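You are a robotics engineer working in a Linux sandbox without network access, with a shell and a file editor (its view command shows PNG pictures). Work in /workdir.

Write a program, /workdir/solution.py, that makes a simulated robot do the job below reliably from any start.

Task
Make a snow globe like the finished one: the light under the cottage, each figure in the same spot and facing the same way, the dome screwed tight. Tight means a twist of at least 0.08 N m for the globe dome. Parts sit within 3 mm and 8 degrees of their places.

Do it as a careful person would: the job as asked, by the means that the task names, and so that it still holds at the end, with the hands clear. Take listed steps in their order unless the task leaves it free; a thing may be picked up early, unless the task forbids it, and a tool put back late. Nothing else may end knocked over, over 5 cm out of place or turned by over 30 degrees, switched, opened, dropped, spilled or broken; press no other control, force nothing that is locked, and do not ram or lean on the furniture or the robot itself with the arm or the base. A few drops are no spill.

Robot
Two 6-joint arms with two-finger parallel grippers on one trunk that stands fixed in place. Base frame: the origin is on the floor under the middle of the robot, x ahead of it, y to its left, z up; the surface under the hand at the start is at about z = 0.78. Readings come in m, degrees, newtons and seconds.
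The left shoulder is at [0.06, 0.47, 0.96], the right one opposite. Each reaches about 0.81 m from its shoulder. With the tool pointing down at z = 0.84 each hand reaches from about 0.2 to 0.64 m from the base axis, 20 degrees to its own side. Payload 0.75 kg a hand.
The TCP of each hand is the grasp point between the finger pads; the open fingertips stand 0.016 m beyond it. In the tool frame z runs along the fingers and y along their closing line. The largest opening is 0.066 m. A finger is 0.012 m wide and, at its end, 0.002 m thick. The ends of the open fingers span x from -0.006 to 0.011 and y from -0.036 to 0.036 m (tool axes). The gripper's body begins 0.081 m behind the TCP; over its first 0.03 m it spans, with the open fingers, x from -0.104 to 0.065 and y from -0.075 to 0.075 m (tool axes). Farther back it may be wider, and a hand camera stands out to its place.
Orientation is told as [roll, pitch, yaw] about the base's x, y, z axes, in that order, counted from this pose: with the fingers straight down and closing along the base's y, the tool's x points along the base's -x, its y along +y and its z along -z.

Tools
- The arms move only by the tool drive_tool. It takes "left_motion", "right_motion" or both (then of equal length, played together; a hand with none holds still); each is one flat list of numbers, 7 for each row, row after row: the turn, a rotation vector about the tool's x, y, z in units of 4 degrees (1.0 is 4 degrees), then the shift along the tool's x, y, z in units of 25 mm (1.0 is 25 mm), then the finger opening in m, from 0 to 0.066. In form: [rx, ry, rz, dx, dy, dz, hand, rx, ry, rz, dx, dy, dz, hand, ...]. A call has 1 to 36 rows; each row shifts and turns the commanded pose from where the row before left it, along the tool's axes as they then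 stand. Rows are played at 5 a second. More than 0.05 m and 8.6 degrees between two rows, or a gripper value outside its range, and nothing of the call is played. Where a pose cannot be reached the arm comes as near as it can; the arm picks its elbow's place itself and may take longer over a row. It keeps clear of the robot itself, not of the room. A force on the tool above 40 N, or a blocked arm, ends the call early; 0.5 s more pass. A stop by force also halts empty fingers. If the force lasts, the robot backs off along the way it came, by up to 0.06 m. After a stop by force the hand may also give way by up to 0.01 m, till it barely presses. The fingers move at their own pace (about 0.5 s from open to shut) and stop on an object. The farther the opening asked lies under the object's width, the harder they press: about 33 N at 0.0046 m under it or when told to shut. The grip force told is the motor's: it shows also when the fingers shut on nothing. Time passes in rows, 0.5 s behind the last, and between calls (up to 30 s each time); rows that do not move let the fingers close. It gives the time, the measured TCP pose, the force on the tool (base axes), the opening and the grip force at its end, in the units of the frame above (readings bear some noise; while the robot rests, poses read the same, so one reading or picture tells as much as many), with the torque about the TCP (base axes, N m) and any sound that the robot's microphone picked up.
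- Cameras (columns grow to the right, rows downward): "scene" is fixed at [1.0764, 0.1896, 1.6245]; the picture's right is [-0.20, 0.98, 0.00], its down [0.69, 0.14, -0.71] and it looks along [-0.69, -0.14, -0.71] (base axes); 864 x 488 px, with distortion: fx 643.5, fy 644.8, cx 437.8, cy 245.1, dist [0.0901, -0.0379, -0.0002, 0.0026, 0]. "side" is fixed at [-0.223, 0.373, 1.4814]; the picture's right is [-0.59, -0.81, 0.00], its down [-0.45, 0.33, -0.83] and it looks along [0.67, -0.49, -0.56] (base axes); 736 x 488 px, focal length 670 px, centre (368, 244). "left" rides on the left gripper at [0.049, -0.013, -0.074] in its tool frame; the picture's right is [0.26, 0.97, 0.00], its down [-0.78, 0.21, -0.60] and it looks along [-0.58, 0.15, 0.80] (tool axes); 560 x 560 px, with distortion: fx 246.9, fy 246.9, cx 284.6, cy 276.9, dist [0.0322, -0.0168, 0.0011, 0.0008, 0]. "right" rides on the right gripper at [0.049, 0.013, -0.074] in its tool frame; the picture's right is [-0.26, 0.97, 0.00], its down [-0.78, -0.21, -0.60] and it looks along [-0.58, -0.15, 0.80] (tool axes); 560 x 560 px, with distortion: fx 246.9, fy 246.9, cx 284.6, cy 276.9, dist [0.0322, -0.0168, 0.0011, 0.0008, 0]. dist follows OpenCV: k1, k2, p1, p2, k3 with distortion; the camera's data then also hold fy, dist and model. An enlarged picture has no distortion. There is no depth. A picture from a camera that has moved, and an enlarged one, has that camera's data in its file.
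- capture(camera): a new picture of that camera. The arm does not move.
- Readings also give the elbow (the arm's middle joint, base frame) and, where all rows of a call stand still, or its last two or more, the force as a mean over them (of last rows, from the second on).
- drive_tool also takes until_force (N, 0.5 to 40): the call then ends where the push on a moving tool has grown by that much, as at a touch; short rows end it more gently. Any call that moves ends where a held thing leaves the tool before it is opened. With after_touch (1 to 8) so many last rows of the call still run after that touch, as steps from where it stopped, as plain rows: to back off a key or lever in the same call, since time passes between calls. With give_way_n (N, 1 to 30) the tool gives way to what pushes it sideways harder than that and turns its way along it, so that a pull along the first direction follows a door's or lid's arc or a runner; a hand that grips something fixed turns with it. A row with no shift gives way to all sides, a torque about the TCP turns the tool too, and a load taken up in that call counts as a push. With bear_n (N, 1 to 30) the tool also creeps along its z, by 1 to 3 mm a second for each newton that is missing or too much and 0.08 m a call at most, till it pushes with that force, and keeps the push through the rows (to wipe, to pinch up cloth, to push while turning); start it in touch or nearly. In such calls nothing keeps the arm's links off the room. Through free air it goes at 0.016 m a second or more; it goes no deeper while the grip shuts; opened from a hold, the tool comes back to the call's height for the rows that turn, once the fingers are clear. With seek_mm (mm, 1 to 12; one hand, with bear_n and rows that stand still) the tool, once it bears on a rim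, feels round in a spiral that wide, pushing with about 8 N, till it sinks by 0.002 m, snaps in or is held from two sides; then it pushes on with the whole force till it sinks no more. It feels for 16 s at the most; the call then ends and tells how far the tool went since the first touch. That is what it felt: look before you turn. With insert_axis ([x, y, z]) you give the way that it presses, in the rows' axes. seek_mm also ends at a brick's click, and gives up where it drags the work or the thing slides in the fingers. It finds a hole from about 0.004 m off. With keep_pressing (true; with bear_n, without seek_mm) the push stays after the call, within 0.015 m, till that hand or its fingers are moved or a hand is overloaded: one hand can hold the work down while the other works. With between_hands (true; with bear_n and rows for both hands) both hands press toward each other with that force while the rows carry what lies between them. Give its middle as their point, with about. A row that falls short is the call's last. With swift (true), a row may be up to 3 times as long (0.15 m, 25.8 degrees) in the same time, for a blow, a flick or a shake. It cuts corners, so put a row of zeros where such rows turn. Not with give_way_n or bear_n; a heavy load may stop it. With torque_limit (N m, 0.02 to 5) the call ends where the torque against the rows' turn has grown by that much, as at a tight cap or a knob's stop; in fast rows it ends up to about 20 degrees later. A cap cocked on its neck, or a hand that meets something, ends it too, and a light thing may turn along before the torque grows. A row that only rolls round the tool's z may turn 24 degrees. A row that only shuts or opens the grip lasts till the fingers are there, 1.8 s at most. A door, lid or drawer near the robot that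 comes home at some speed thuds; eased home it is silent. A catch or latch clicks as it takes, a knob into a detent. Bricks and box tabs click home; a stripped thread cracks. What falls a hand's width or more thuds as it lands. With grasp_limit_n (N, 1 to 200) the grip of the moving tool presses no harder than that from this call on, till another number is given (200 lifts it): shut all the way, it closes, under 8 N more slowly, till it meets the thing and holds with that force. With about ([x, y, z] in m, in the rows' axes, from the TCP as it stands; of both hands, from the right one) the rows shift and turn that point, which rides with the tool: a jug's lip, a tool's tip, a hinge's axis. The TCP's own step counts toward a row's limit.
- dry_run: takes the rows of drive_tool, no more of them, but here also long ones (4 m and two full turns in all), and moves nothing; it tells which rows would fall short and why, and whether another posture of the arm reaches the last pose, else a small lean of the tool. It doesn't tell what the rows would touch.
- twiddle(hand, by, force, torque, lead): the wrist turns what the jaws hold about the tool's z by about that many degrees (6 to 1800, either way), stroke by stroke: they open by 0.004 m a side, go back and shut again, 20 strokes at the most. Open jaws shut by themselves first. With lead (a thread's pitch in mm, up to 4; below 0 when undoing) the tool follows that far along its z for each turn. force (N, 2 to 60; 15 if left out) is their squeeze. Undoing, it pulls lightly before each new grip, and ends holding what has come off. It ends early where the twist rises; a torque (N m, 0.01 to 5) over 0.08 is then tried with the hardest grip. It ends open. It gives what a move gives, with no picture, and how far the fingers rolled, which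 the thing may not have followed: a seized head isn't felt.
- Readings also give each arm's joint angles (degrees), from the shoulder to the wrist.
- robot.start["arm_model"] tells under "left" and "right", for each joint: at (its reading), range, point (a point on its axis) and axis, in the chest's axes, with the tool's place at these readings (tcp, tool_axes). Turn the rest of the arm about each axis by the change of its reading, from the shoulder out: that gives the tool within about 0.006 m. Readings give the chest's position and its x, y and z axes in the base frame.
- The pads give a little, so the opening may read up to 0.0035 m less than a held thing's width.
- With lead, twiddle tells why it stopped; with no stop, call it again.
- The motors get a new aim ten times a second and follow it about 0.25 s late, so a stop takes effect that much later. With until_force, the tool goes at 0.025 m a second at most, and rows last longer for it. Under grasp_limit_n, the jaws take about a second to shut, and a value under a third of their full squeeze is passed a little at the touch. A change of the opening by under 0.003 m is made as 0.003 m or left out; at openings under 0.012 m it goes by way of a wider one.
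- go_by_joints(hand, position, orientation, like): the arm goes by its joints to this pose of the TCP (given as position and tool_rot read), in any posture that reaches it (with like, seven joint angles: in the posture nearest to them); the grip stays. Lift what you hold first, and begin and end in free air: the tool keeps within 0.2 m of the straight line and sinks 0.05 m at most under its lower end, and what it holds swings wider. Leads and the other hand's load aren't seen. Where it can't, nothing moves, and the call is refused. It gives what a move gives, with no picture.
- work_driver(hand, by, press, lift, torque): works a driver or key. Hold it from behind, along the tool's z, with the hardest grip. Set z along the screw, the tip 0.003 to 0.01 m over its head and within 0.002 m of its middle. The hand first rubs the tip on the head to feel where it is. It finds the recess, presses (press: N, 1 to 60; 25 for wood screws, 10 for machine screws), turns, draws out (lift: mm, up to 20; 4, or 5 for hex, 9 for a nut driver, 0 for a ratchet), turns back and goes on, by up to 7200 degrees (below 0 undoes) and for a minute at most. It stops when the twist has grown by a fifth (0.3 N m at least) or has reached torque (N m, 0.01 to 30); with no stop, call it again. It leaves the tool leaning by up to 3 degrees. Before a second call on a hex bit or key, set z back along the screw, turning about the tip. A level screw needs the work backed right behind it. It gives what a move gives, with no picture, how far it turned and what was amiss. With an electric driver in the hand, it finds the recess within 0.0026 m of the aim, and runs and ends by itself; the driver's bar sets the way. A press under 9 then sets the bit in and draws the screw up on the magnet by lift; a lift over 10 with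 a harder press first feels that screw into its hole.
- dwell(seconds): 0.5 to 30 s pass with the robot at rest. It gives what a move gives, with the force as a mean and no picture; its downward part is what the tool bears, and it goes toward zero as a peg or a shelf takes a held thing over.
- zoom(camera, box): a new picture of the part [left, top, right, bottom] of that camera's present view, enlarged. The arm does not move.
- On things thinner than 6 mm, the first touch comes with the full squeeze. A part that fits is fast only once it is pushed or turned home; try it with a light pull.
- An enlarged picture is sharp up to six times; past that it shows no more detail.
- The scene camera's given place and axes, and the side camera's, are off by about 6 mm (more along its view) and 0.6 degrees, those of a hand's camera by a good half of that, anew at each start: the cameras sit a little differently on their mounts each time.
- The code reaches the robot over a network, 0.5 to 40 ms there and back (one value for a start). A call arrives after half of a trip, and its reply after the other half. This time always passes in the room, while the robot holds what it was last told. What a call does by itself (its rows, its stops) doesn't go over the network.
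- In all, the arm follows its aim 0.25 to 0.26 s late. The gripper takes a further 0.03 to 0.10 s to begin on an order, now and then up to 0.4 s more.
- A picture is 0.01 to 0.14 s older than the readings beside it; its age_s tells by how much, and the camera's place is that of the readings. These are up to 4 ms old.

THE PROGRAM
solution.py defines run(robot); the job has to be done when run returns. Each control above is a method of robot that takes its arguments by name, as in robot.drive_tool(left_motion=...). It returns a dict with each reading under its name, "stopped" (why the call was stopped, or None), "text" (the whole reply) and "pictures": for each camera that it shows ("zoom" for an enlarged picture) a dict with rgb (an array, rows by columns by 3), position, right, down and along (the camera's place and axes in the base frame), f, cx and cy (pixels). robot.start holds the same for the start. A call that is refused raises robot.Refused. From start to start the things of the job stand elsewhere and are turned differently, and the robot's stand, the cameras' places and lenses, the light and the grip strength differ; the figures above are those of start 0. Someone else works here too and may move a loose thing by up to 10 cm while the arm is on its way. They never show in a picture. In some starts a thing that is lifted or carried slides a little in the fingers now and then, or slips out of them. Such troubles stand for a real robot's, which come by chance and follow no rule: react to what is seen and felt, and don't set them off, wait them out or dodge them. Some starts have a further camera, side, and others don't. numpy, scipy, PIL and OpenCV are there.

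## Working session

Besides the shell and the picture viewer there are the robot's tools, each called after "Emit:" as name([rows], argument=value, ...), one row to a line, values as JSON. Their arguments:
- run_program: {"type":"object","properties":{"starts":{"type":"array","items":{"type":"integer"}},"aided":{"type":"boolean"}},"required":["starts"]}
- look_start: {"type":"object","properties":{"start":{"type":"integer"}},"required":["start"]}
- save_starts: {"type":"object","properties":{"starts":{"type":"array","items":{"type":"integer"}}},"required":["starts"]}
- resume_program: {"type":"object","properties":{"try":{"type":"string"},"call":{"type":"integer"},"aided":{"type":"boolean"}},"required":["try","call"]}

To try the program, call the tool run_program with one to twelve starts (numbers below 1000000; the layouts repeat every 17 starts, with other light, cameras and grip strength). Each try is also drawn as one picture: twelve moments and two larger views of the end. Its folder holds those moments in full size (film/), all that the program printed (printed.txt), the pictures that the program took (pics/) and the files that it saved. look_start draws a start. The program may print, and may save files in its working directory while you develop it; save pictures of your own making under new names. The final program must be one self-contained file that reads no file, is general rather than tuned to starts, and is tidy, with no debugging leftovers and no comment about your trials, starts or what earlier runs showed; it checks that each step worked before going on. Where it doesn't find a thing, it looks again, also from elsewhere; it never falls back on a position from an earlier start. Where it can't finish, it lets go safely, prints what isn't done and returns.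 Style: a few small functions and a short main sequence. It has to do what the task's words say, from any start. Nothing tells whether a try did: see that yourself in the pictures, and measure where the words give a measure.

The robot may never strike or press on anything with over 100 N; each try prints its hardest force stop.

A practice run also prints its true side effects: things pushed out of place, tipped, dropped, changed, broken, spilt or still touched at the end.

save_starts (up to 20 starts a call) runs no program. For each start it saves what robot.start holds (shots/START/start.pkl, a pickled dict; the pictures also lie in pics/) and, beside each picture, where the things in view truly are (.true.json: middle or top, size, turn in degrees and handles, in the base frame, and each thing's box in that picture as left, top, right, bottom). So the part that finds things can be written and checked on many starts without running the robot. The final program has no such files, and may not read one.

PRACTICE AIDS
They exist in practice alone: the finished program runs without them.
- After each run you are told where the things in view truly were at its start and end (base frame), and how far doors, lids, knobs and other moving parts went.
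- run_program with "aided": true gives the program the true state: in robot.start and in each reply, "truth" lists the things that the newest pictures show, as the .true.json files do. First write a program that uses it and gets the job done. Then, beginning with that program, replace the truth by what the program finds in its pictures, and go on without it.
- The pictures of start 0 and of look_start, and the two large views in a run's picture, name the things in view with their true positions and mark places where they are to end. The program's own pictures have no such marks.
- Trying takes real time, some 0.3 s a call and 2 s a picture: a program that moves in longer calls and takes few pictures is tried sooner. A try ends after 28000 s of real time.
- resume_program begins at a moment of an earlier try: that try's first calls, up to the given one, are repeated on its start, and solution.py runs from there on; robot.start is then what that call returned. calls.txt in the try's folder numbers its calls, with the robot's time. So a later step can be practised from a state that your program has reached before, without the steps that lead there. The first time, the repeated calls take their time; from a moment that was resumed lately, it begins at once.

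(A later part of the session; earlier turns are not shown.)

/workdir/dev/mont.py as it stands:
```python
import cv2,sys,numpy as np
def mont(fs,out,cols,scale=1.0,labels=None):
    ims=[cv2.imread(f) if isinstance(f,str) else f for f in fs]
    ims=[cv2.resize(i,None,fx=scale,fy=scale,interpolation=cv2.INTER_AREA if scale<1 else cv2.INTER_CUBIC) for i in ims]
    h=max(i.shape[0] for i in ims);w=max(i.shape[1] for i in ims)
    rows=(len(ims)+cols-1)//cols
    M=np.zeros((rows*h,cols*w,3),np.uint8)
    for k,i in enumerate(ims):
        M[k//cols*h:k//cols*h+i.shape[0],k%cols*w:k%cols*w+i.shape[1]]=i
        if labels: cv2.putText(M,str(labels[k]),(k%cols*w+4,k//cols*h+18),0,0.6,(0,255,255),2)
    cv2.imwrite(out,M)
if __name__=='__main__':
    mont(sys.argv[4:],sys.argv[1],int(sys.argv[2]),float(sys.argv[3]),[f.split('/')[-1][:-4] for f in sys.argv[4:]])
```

View /workdir/dev/m1.png

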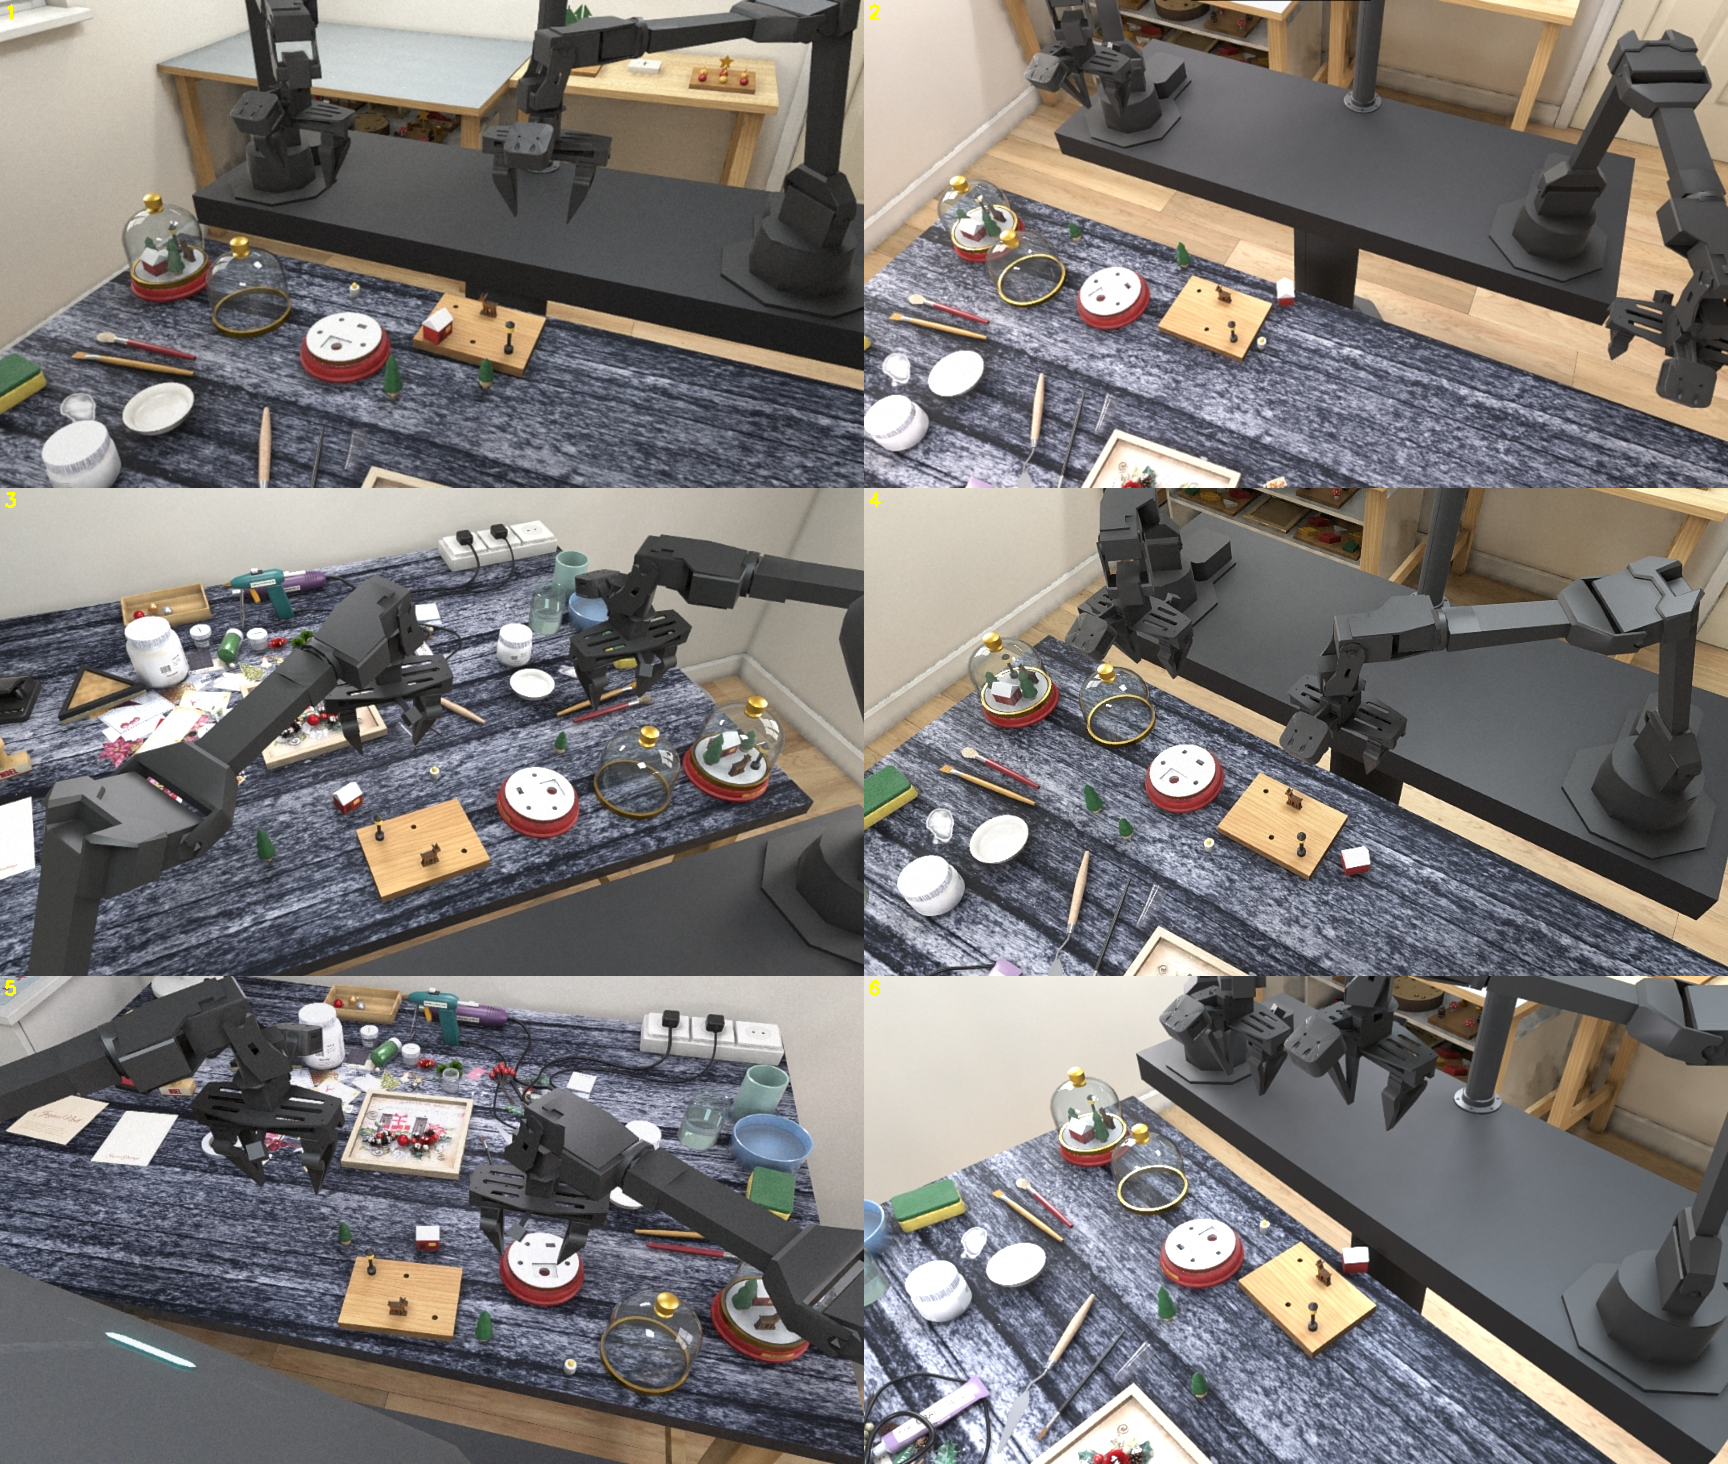

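View /workdir/dev/m2.png

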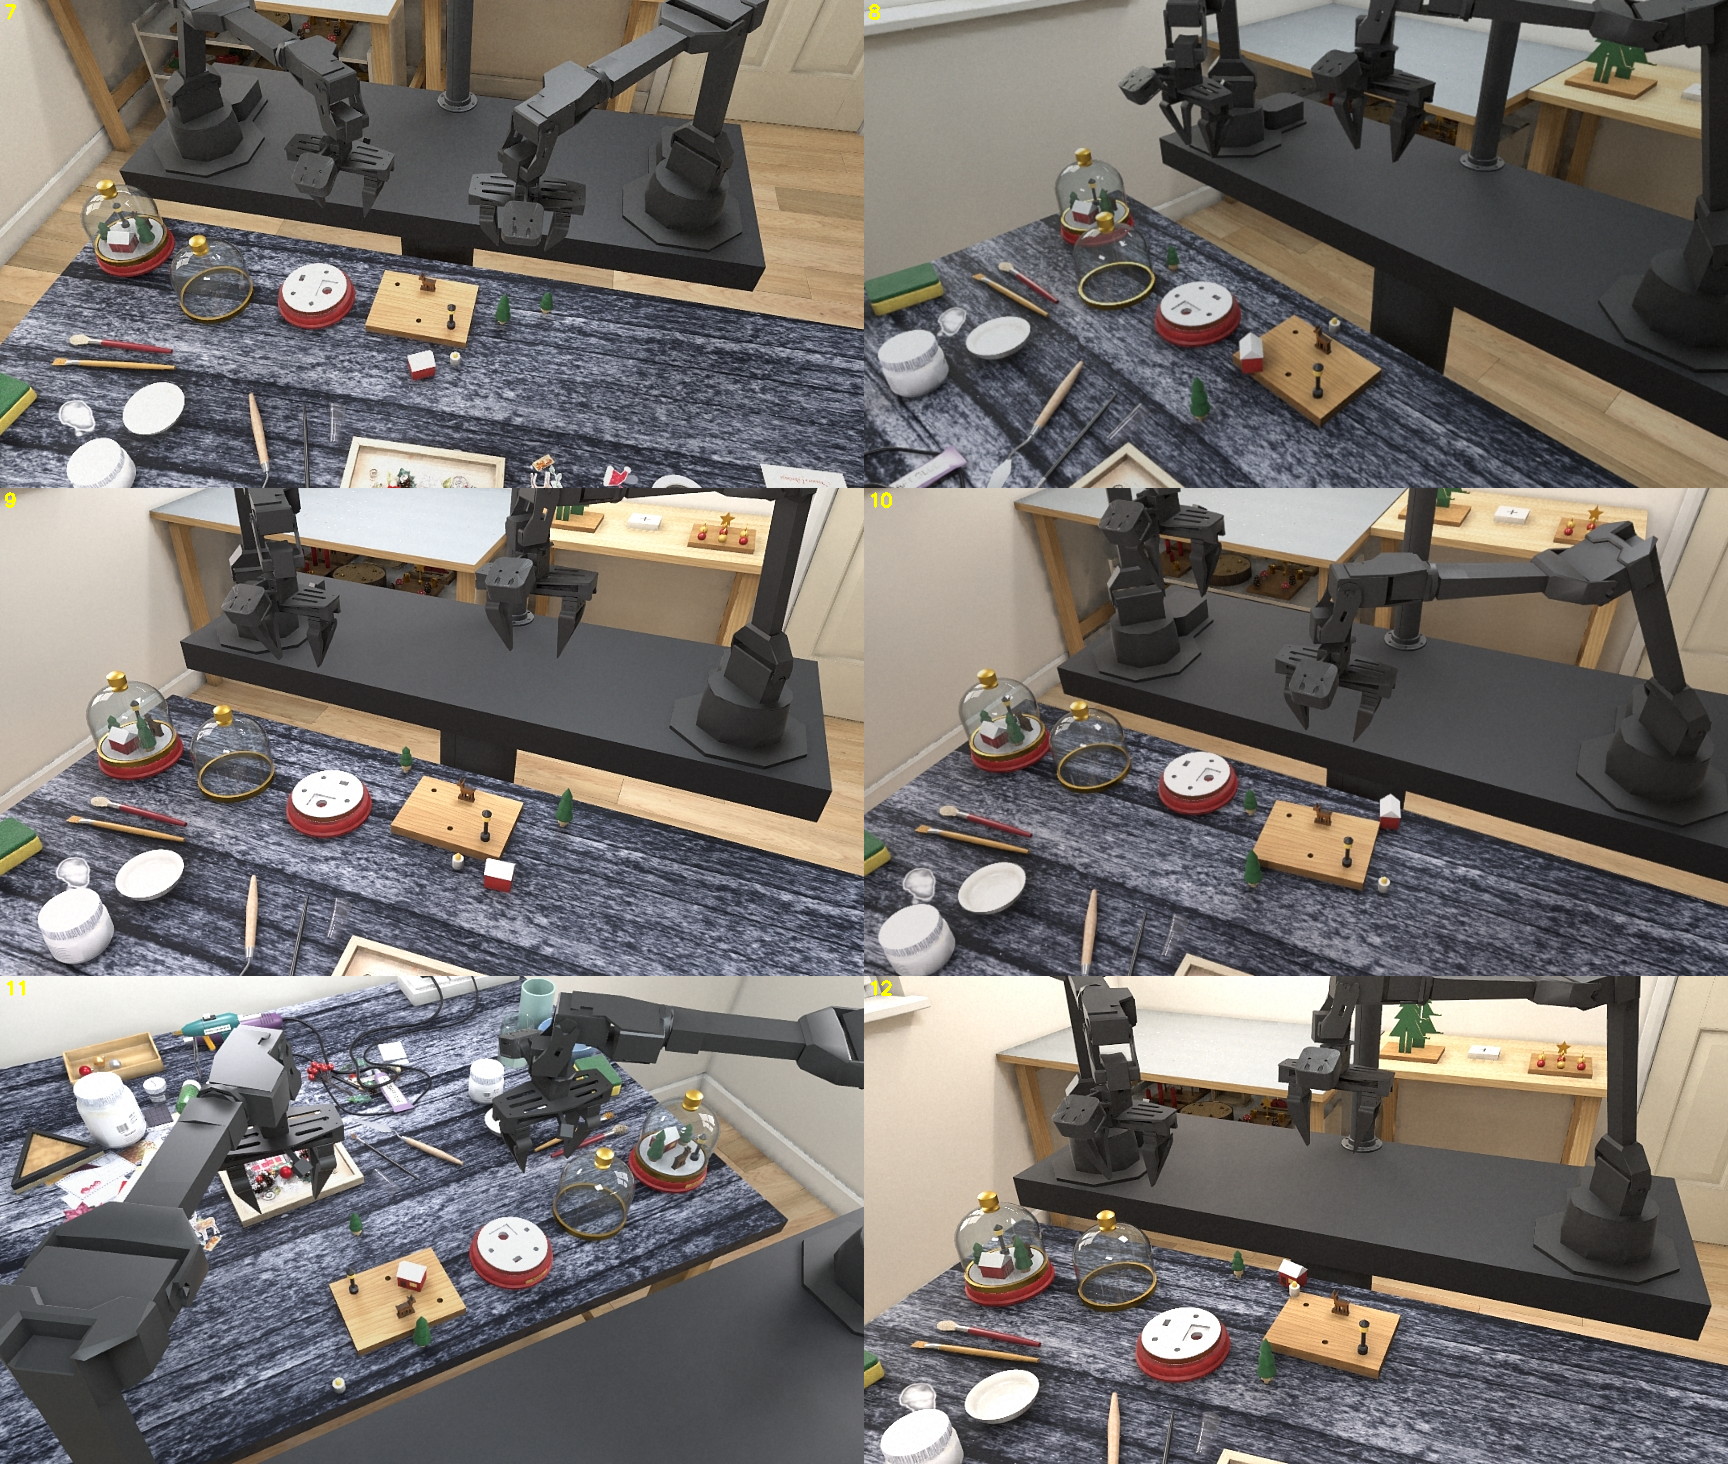

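View /workdir/dev/m3.png

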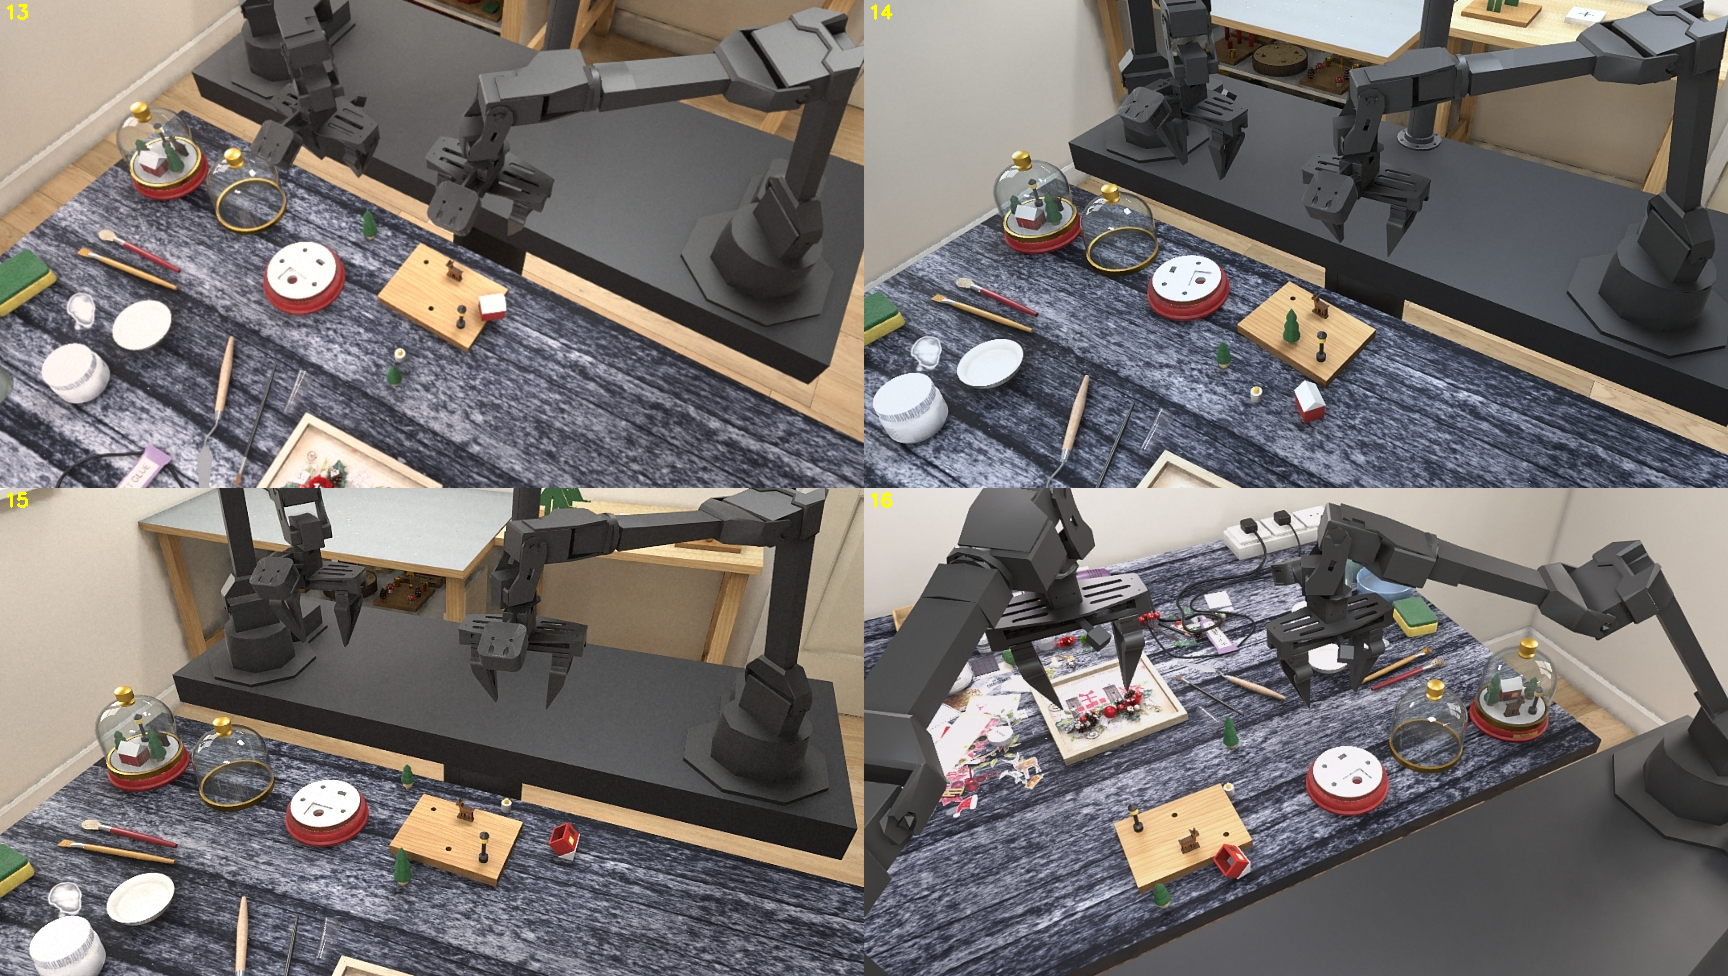

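```bash
cd /workdir; python3 -c "
import json,glob,pickle
for i in range(17):
    T={}
    for f in glob.glob(f'shots/{i}/pics/*.true.json'):
        for t in json.load(open(f))['things']: T[t['name']]=t
    s=pickle.load(open(f'shots/{i}/start.pkl','rb'))
    o=''
    for n in ['globe plinth','finished snow globe','globe dome','figure board','button light','toy cottage','tall fir','small fir']:
        t=T.get(n)
        o+=' %s'%n.split()[-1][:3]+('(%.2f,%.2f,%d%s)'%(*t['centre'][:2],t['yaw'],'*' if t['foot_top_z'][0]>.781 else '') if t else 'None')
    print(i,len(s['pictures']),o)
"; grep -E "light|cottage|fir|deer|lant|plinth|dome" dev/truth.txt | sed 's/(\[[^]]*\], //' | sed 's/\], [-0-9.]*,/]/' | sort | uniq -c | grep -v others
```

```text
0 4  pli(0.50,-0.14,-16) glo(0.40,-0.50,-85) dom(0.39,-0.32,7) boa(0.40,0.06,-93) lig(0.37,-0.12,-84) cot(0.36,-0.20,93) fir(0.56,0.00,-49) fir(0.43,0.19,72)
1 4  pli(0.43,-0.13,-92) glo(0.37,-0.49,-106) dom(0.40,-0.31,-113) boa(0.32,0.05,-91) lig(0.29,-0.18,124) cot(0.36,-0.01,164*) fir(0.48,-0.03,-92) fir(0.42,0.09,-104)
2 4  pli(0.49,-0.25,-113) glo(0.45,-0.56,-91) dom(0.51,-0.42,-90) boa(0.45,-0.05,-90) lig(0.47,0.05,-103) cot(0.35,0.05,28) fir(0.36,-0.17,-7) fir(0.39,-0.40,33)
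3 4  pli(0.36,-0.18,180) glo(0.33,-0.50,-85) dom(0.34,-0.34,-13) boa(0.35,0.03,-88) lig(0.48,-0.04,101) cot(0.47,0.11,-68) fir(0.41,0.25,-139) fir(0.46,-0.27,-163)
4 4  pli(0.38,-0.18,-93) gloNone dom(0.33,-0.36,131) boa(0.37,0.01,-89) lig(0.46,-0.06,61) cot(0.37,0.15,-46) fir(0.50,-0.26,-57) fir(0.51,-0.19,140)
5 4  pli(0.48,-0.12,102) glo(0.46,-0.43,-76) dom(0.36,-0.27,-89) boa(0.38,0.09,-85) lig(0.32,-0.17,172) cot(0.50,0.07,-76) fir(0.34,-0.05,-103) fir(0.46,0.20,8)
6 4  pli(0.40,-0.07,89) glo(0.38,-0.44,-77) dom(0.37,-0.26,134) boa(0.34,0.10,-92) lig(0.29,-0.05,14) cot(0.23,0.10,-37) fir(0.51,-0.01,168) fir(0.55,0.12,142)
7 4  pli(0.37,-0.14,-1) gloNone dom(0.39,-0.31,-71) boa(0.35,0.05,-90) lig(0.44,0.12,-54) cot(0.47,0.07,-61) fir(0.35,0.19,105) fir(0.31,0.25,114)
8 4  pli(0.49,-0.08,-86) glo(0.45,-0.43,-71) dom(0.53,-0.24,177) boa(0.46,0.12,-91) lig(0.36,0.09,-138) cot(0.51,0.07,50*) fir(0.61,0.08,163) fir(0.43,-0.22,-156)
9 4  pli(0.45,-0.10,-86) glo(0.46,-0.46,-95) dom(0.45,-0.28,-111) boa(0.40,0.10,-90) lig(0.49,0.13,-5) cot(0.49,0.20,-84) fir(0.35,0.25,-164) fir(0.32,-0.02,-10)
10 4  pli(0.32,-0.20,2) gloNone dom(0.35,-0.39,-72) boa(0.36,0.03,-83) lig(0.40,0.15,161) cot(0.26,0.12,-162) fir(0.47,-0.02,5) fir(0.34,-0.09,153)
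11 4  pli(0.35,-0.05,-79) gloNone dom(0.38,-0.21,11) boa(0.35,0.15,-90) lig(0.25,0.28,-45) cot(0.36,0.12,-133*) fir(0.27,0.15,27) fir(0.50,0.16,-56)
12 4  pli(0.46,-0.08,8) glo(0.41,-0.42,-81) dom(0.36,-0.25,10) boa(0.36,0.11,-91) lig(0.30,0.03,-103*) cot(0.26,0.01,74) fir(0.48,0.06,110) fir(0.27,-0.08,-53)
13 4  pli(0.43,-0.14,-96) gloNone dom(0.35,-0.32,123) boa(0.34,0.07,-91) lig(0.46,0.07,81) cot(0.33,0.15,-50*) fir(0.30,-0.10,131) fir(0.50,0.09,-79)
14 4  pli(0.36,-0.16,21) gloNone dom(0.34,-0.32,-90) boa(0.34,0.05,-98) lig(0.47,0.05,-164) cot(0.45,0.13,-128) fir(0.37,0.05,-98*) fir(0.45,-0.02,90)
15 4  pli(0.38,-0.14,-91) glo(0.38,-0.50,-87) dom(0.37,-0.32,132) boa(0.35,0.07,-92) lig(0.26,0.12,39) cot(0.31,0.23,1) fir(0.46,0.03,-100) fir(0.27,-0.05,103)
16 4  pli(0.34,-0.07,102) gloNone dom(0.35,-0.23,-96) boa(0.36,0.20,-90) lig(0.41,0.11,-25) cot(0.28,0.15,-171) fir(0.50,0.07,-114) fir(0.26,0.26,59)
     16     button light [0.016, 0.016, 0.024] 0, [0.78, 0.804])
      1     button light [0.016, 0.016, 0.024] 0, [0.796, 0.82])
     17     globe dome [0.12, 0.12, 0.141] 0, [0.78, 0.921])
     17     globe plinth [0.132, 0.132, 0.036] 0, [0.78, 0.816])
     17     small fir [0.022, 0.022, 0.054] 0, [0.78, 0.833])
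     16     tall fir [0.026, 0.026, 0.076] 0, [0.78, 0.855])
      1     tall fir [0.026, 0.026, 0.076] 0, [0.786, 0.862])
     11     toy cottage [0.038, 0.032, 0.041] 0, [0.78, 0.821])
      4     toy cottage [0.038, 0.032, 0.041] 0, [0.796, 0.837])
      2     toy cottage [0.038, 0.032, 0.041] 137, [0.769, 0.821])
     17     toy deer [0.03, 0.008, 0.047] 0, [0.786, 0.834])
     17     toy lantern [0.014, 0.014, 0.066] 0, [0.786, 0.852])
```

```bash
cd /workdir; cat > solution.py <<'E'
import numpy as np, pickle
def run(robot):
    s=robot.start
    print(s.keys())
    tr=s['truth']
    print(type(tr), tr if not isinstance(tr,list) else tr[:2])
    T={t['name']:t for t in (tr if isinstance(tr,list) else tr['things'])}
    for cam in ['scene','side']:
        p=s['pictures'][cam]
        for n in ['globe plinth','finished snow globe','globe dome','toy cottage','button light','tall fir','small fir','toy deer','toy lantern']:
            if n not in T: continue
            d=np.array(T[n]['centre'])-p['position']
            z=d@p['along']; u=p['cx']+p['f']*(d@p['right'])/z; v=p['cy']+p['f']*(d@p['down'])/z
            r=max(T[n]['size'])*0.62*p['f']/z
            try:
                o=robot.zoom(camera=cam,box=[int(u-r),int(v-r),int(u+r),int(v+r)])
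                z_=o['pictures']['zoom']
                print(cam,n,[int(u-r),int(v-r),int(u+r),int(v+r)],o['time'] if 'time' in o else None,{k:(v if k!='rgb' else v.shape) for k,v in z_.items()})
            except robot.Refused as e: print(e)
    print(o.keys(), o['text'])
E
```

```text
(no output)
```

Emit:
run_program(starts=[0], aided=true)

```text
start 0: the program ran to its end; ended at 1 s after 18 calls; force stops 0; side effects: none; picture: runs/002_start0/film.png
truly, at the start (base frame, m): globe plinth middle [0.499, -0.135, 0.798], turned -16.0 degrees; button light middle [0.373, -0.119, 0.792], turned -84.0 degrees; toy cottage middle [0.357, -0.195, 0.8], turned 93.0 degrees; tall fir middle [0.558, 0.003, 0.818], turned -49.0 degrees; small fir middle [0.426, 0.194, 0.807], turned 72.0 degrees; toy deer middle [0.362, 0.058, 0.81], turned -93.0 degrees; toy lantern middle [0.434, 0.11, 0.819], turned -93.0 degrees; globe dome middle [0.391, -0.323, 0.85], turned 7.0 degrees; figure board middle [0.397, 0.056, 0.788], turned -93.0 degrees; finished snow globe middle [0.399, -0.497, 0.863], turned -85.0 degrees; soft dusting brush middle [0.574, -0.41, 0.785], turned -87.0 degrees; flat paintbrush middle [0.609, -0.4, 0.785], turned -82.0 degrees; small sorting dish middle [0.675, -0.29, 0.793], turned -90.0 degrees; paste spatula middle [0.726, -0.106, 0.787], turned -147.0 degrees; fox card middle [0.629, 0.277, 0.781], turned -48.0 degrees; clear wrapper middle [0.637, -0.028, 0.785], its own corners [[0.603, -0.024, 0.78], [0.611, -0.049, 0.78], [0.67, -0.025, 0.78], [0.665, -0.011, 0.781]], 72% lying open
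truly, at the end (base frame, m): globe plinth middle [0.499, -0.135, 0.798], turned -16.0 degrees; button light middle [0.373, -0.119, 0.792], turned -84.0 degrees; toy cottage middle [0.357, -0.195, 0.8], turned 93.0 degrees; tall fir middle [0.558, 0.003, 0.818], turned -49.0 degrees; small fir middle [0.426, 0.194, 0.807], turned 72.0 degrees; toy deer middle [0.362, 0.058, 0.81], turned -93.0 degrees; toy lantern middle [0.434, 0.11, 0.819], turned -93.0 degrees; globe dome middle [0.391, -0.323, 0.85], turned 7.0 degrees; figure board middle [0.397, 0.056, 0.788], turned -93.0 degrees; finished snow globe middle [0.399, -0.497, 0.863], turned -85.0 degrees; soft dusting brush middle [0.574, -0.41, 0.785], turned -87.0 degrees; flat paintbrush middle [0.609, -0.4, 0.785], turned -82.0 degrees; small sorting dish middle [0.675, -0.29, 0.793], turned -90.0 degrees; paste spatula middle [0.726, -0.106, 0.787], turned -147.0 degrees; fox card middle [0.629, 0.277, 0.781], turned -48.0 degrees; clear wrapper middle [0.637, -0.028, 0.785], its own corners [[0.603, -0.024, 0.78], [0.611, -0.049, 0.78], [0.67, -0.025, 0.78], [0.665, -0.011, 0.781]], 72% lying open
 1.4814]), 'right': array([-0.5918, -0.8061,  0.    ]), 'down': array([-0.4524,  0.3321, -0.8277]), 'along': array([ 0.6672, -0.4898, -0.5612]), 'f': 2796.1, 'cx': -414.1, 'cy': 383.7, 'age_s': 0.102, 'rgb': (488, 736, 3)}
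side globe dome [434, 199, 540, 305] None {'position': array([-0.223 ,  0.373 ,  1.4814]), 'right': array([-0.5918, -0.8061,  0.    ]), 'down': array([-0.4524,  0.3321, -0.8277]), 'along': array([ 0.6672, -0.4898, -0.5612]), 'f': 3086.3, 'cx': -179.8, 'cy': 207.2, 'age_s': 0.099, 'rgb': (488, 736, 3)}
side toy cottage [425, 300, 457, 332] None {'position': array([-0.223 ,  0.373 ,  1.4814]), 'right': array([-0.5918, -0.8061,  0.    ]), 'down': array([-0.4524,  0.3321, -0.8277]), 'along': array([ 0.6672, -0.4898, -0.5612]), 'f': 10223.4, 'cx': -745.3, 'cy': -854.0, 'age_s': 0.129, 'rgb': (488, 736, 3)}
side button light [386, 324, 406, 343] None {'position': array([-0.223 ,  0.373 ,  1.4814]), 'right': array([-0.5918, -0.8061,  0.    ]), 'down': array([-0.4524,  0.3321, -0.8277]), 'along': array([ 0.6672, -0.4898, -0.5612]), 'f': 10726.2, 'cx': -80.0, 'cy': -1188.0, 'age_s': 0.126, 'rgb': (488, 736, 3)}
side tall fir [236, 260, 295, 318] None {'position': array([-0.223 ,  0.373 ,  1.4814]), 'right': array([-0.5918, -0.8061,  0.    ]), 'down': array([-0.4524,  0.3321, -0.8277]), 'along': array([ 0.6672, -0.4898, -0.5612]), 'f': 5640.5, 'cx': 1230.4, 'cy': -134.6, 'age_s': 0.123, 'rgb': (488, 736, 3)}
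side small fir [164, 371, 214, 421] None {'position': array([-0.223 ,  0.373 ,  1.4814]), 'right': array([-0.5918, -0.8061,  0.    ]), 'down': array([-0.4524,  0.3321, -0.8277]), 'along': array([ 0.6672, -0.4898, -0.5612]), 'f': 6543.0, 'cx': 2115.0, 'cy': -1239.5, 'age_s': 0.096, 'rgb': (488, 736, 3)}
side toy deer [279, 358, 322, 400] None {'position': array([-0.223 ,  0.373 ,  1.4814]), 'right': array([-0.5918, -0.8061,  0.    ]), 'down': array([-0.4524,  0.3321, -0.8277]), 'along': array([ 0.6672, -0.4898, -0.5612]), 'f': 7789.2, 'cx': 1152.3, 'cy': -1324.6, 'age_s': 0.126, 'rgb': (488, 736, 3)}
side toy lantern [212, 331, 270, 390] None {'position': array([-0.223 ,  0.373 ,  1.4814]), 'right': array([-0.5918, -0.8061,  0.    ]), 'down': array([-0.4524,  0.3321, -0.8277]), 'along': array([ 0.6672, -0.4898, -0.5612]), 'f': 5544.9, 'cx': 1418.4, 'cy': -719.6, 'age_s': 0.123, 'rgb': (488, 736, 3)}
dict_keys(['stopped', 'text', '8.27 times; it has an f, cx and cy of its own', 'truth', 'pictures']) 8.27 times; it has an f, cx and cy of its own
```

```bash
cd /workdir; ls runs/002_start0 runs/002_start0/pics; head -c 1500 runs/002_start0/printed.txt; cat runs/002_start0/calls.txt | head -5; cd dev; python3 mont.py m1.png 4 0.6 $(ls ../runs/002_start0/pics/*zoom*.png | head -18)
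```

```text
runs/002_start0:
calls.txt
film
film.png
pics
printed.txt
solution.py

runs/002_start0/pics:
000_left.json
000_left.png
000_right.json
000_right.png
000_scene.json
000_scene.png
000_side.json
000_side.png
001_zoom.json
001_zoom.png
002_zoom.json
002_zoom.png
003_zoom.json
003_zoom.png
004_zoom.json
004_zoom.png
005_zoom.json
005_zoom.png
006_zoom.json
006_zoom.png
007_zoom.json
007_zoom.png
008_zoom.json
008_zoom.png
009_zoom.json
009_zoom.png
010_zoom.json
010_zoom.png
011_zoom.json
011_zoom.png
012_zoom.json
012_zoom.png
013_zoom.json
013_zoom.png
014_zoom.json
014_zoom.png
015_zoom.json
015_zoom.png
016_zoom.json
016_zoom.png
017_zoom.json
017_zoom.png
018_zoom.json
018_zoom.png
dict_keys(['stopped', 'text', 'time', 'left_position', 'left_tool_rot', 'left_ft_force', 'left_torque', 'left_grip_width', 'left_finger_force', 'left_joint angles', 'left_elbow', 'right_position', 'right_tool_rot', 'right_ft_force', 'right_torque', 'right_grip_width', 'right_finger_force', 'right_joint angles', 'right_elbow', 'chest position', 'chest axes', 'truth', 'pictures', 'arm_model'])
<class 'list'> [{'name': 'globe plinth', 'centre': [0.499, -0.135, 0.798], 'size': [0.132, 0.132, 0.036], 'yaw': -16.0, 'tilt': 0, 'foot_top_z': [0.78, 0.816]}, {'name': 'button light', 'centre': [0.373, -0.119, 0.792], 'size': [0.016, 0.016, 0.024], 'yaw': -84.0, 'tilt': 0, 'foot_top_z': [0.78, 0.804]}]
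scene globe plinth [261, 280, 363, 383] None {'position': array([1.0764, 0.1896, 1.6245]), 'right': array([-0.2033,  0.9791,  0.    ]), 'down': array([ 0.6916,  0.1436, -0.7079]), 'along': array([-0.6931, -0.1439, -0.7063]), 'f': 3059.0, 'cx': 1027.4, 'cy': -165.1, 'age_s': 0.124, 'rgb': (486, 864, 3)}
scene finished snow globe [66, 168, 186, 288] None {'position': array([1.0764, 0.1896, 1.6245]), 'right': array([-0.2033,  0.9791,  0.    ]), 'down': array([ 0.6916,  0.1436, -0.7079]), 'along': array([-0.6931, -0.1439, -0.7063]), 'f': 2643.0, 'cx': 1691.5, 'cy': 312.2, 'age_s': 0.098, 'rgb': (486, 864, 3)}
scene globe dome [173, 194, 276, 296] None {'position': array([1.0764, 0.1896, 1.6245]), 'right': array([-0.2033,  0.9791,  0.    ]), 'down': array([ 0.6916,  0.1436, -0.7079]), 'along':1 0.1 s zoom
2 0.1 s zoom
3 0.1 s zoom
4 0.2 s zoom
5 0.2 s zoom
```

View /workdir/dev/m1.png

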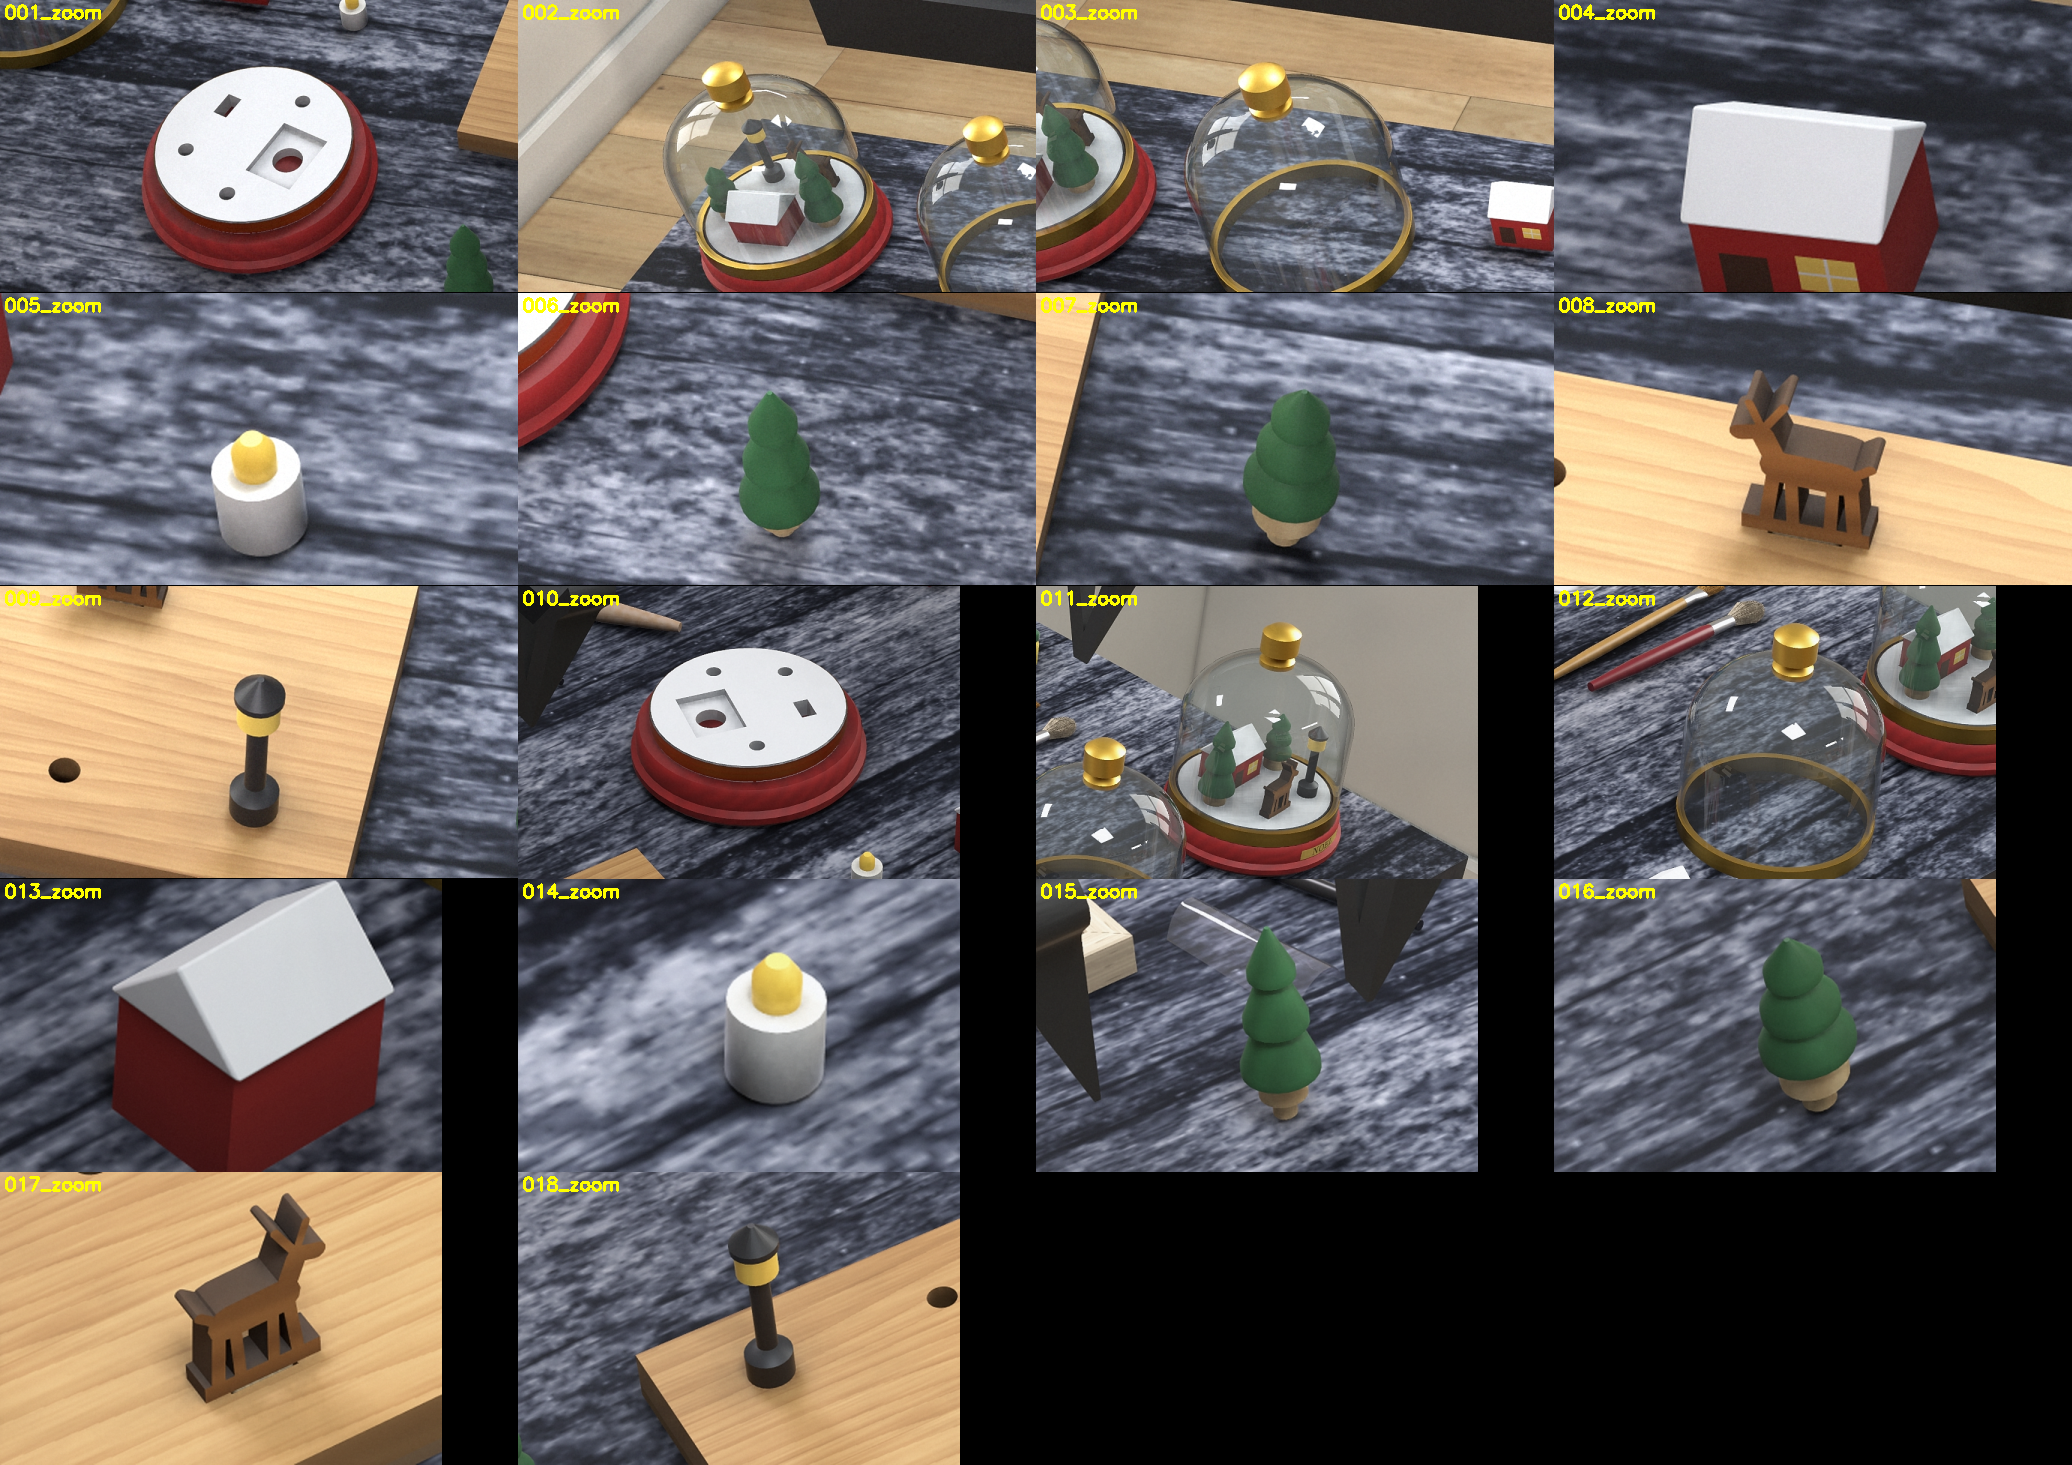

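```bash
cd /workdir; cat > dev/lib0.py <<'E'
import numpy as np, time, pickle
from scipy.spatial.transform import Rotation as Rot
R0=np.diag([-1.,1,-1])
def pose(r,h):
    return np.array(r[h+'_position']), Rot.from_euler('xyz',r[h+'_tool_rot'],degrees=True).as_matrix()@R0
def rows(p,R,p2,R2,g,step=0.03,turn=7,n=None):
    rv=Rot.from_matrix(R.T@R2).as_rotvec()
    n=n or max(1,int(np.ceil(max(np.linalg.norm(p2-p)/step,np.degrees(np.linalg.norm(rv))/turn))))
    out=[]
    for i in range(n):
        Ri=R@Rot.from_rotvec(rv*i/n).as_matrix()
        out+=list(np.degrees(rv/n)/4)+list(Ri.T@(p2-p)/n/0.025)+[g]
    return [float(x) for x in out]
def ori(yaw,tilt=0):
    return Rot.from_euler('ZY',[yaw,-tilt],degrees=True).as_matrix()@R0
E
cat > solution.py <<'E'
import sys,os
print(os.getcwd(), os.listdir('.'), os.path.exists('/workdir/dev/lib0.py'))
sys.path.insert(0,'/workdir/dev')
from lib0 import *
def run(robot):
    r=robot.start; h='right'
    T={t['name']:t for t in r['truth']}
    c=np.array(T['globe plinth']['centre'])
    def show(tag,r,t0):
        print(tag,r['time'],r[h+'_position'],r[h+'_tool_rot'],r[h+'_ft_force'],r[h+'_torque'],r[h+'_joint angles'],r['stopped'],list(r.get('pictures',{})),round(time.time()-t0,2))
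    def go(tag,mo,**k):
        t0=time.time(); r=robot.drive_tool(right_motion=mo,**k); show(tag,r,t0); return r
    p,R=pose(r,h)
    tgt=np.array([c[0],c[1],0.87]);Rt=ori(37)
    print('target',tgt)
    r=go('move',rows(p,R,tgt,Rt,0.066))
    print(r['text'])
    for i in range(2): r=go('zero',[0,0,0,0,0,0,0.066])
    t0=time.time();o=robot.capture(camera='right');print(o['text'],time.time()-t0)
    for i in range(3):
        p,R=pose(r,h)
        r=go('corr',rows(p,R,tgt,Rt,0.066))
    robot.capture(camera='right')
    robot.zoom(camera='right',box=[160,130,410,380])
    for ax in (3,4,5):
      for sg in (1,-1):
        for i in range(6):
            m=[0]*6+[0.066]; m[ax]=sg*0.001/0.025
            r=go('step%d %d'%(ax,sg),m)
    r=go('shut',[0,0,0,0,0,0,0.0])
    robot.capture(camera='right');robot.capture(camera='scene');robot.capture(camera='side')
    t0=time.time();o=robot.dry_run(right_motion=[0,0,0,-8,0,0,0.0]);print(o['text'],time.time()-t0)
    pickle.dump(r,open('last.pkl','wb'))
E
```

```text
(no output)
```

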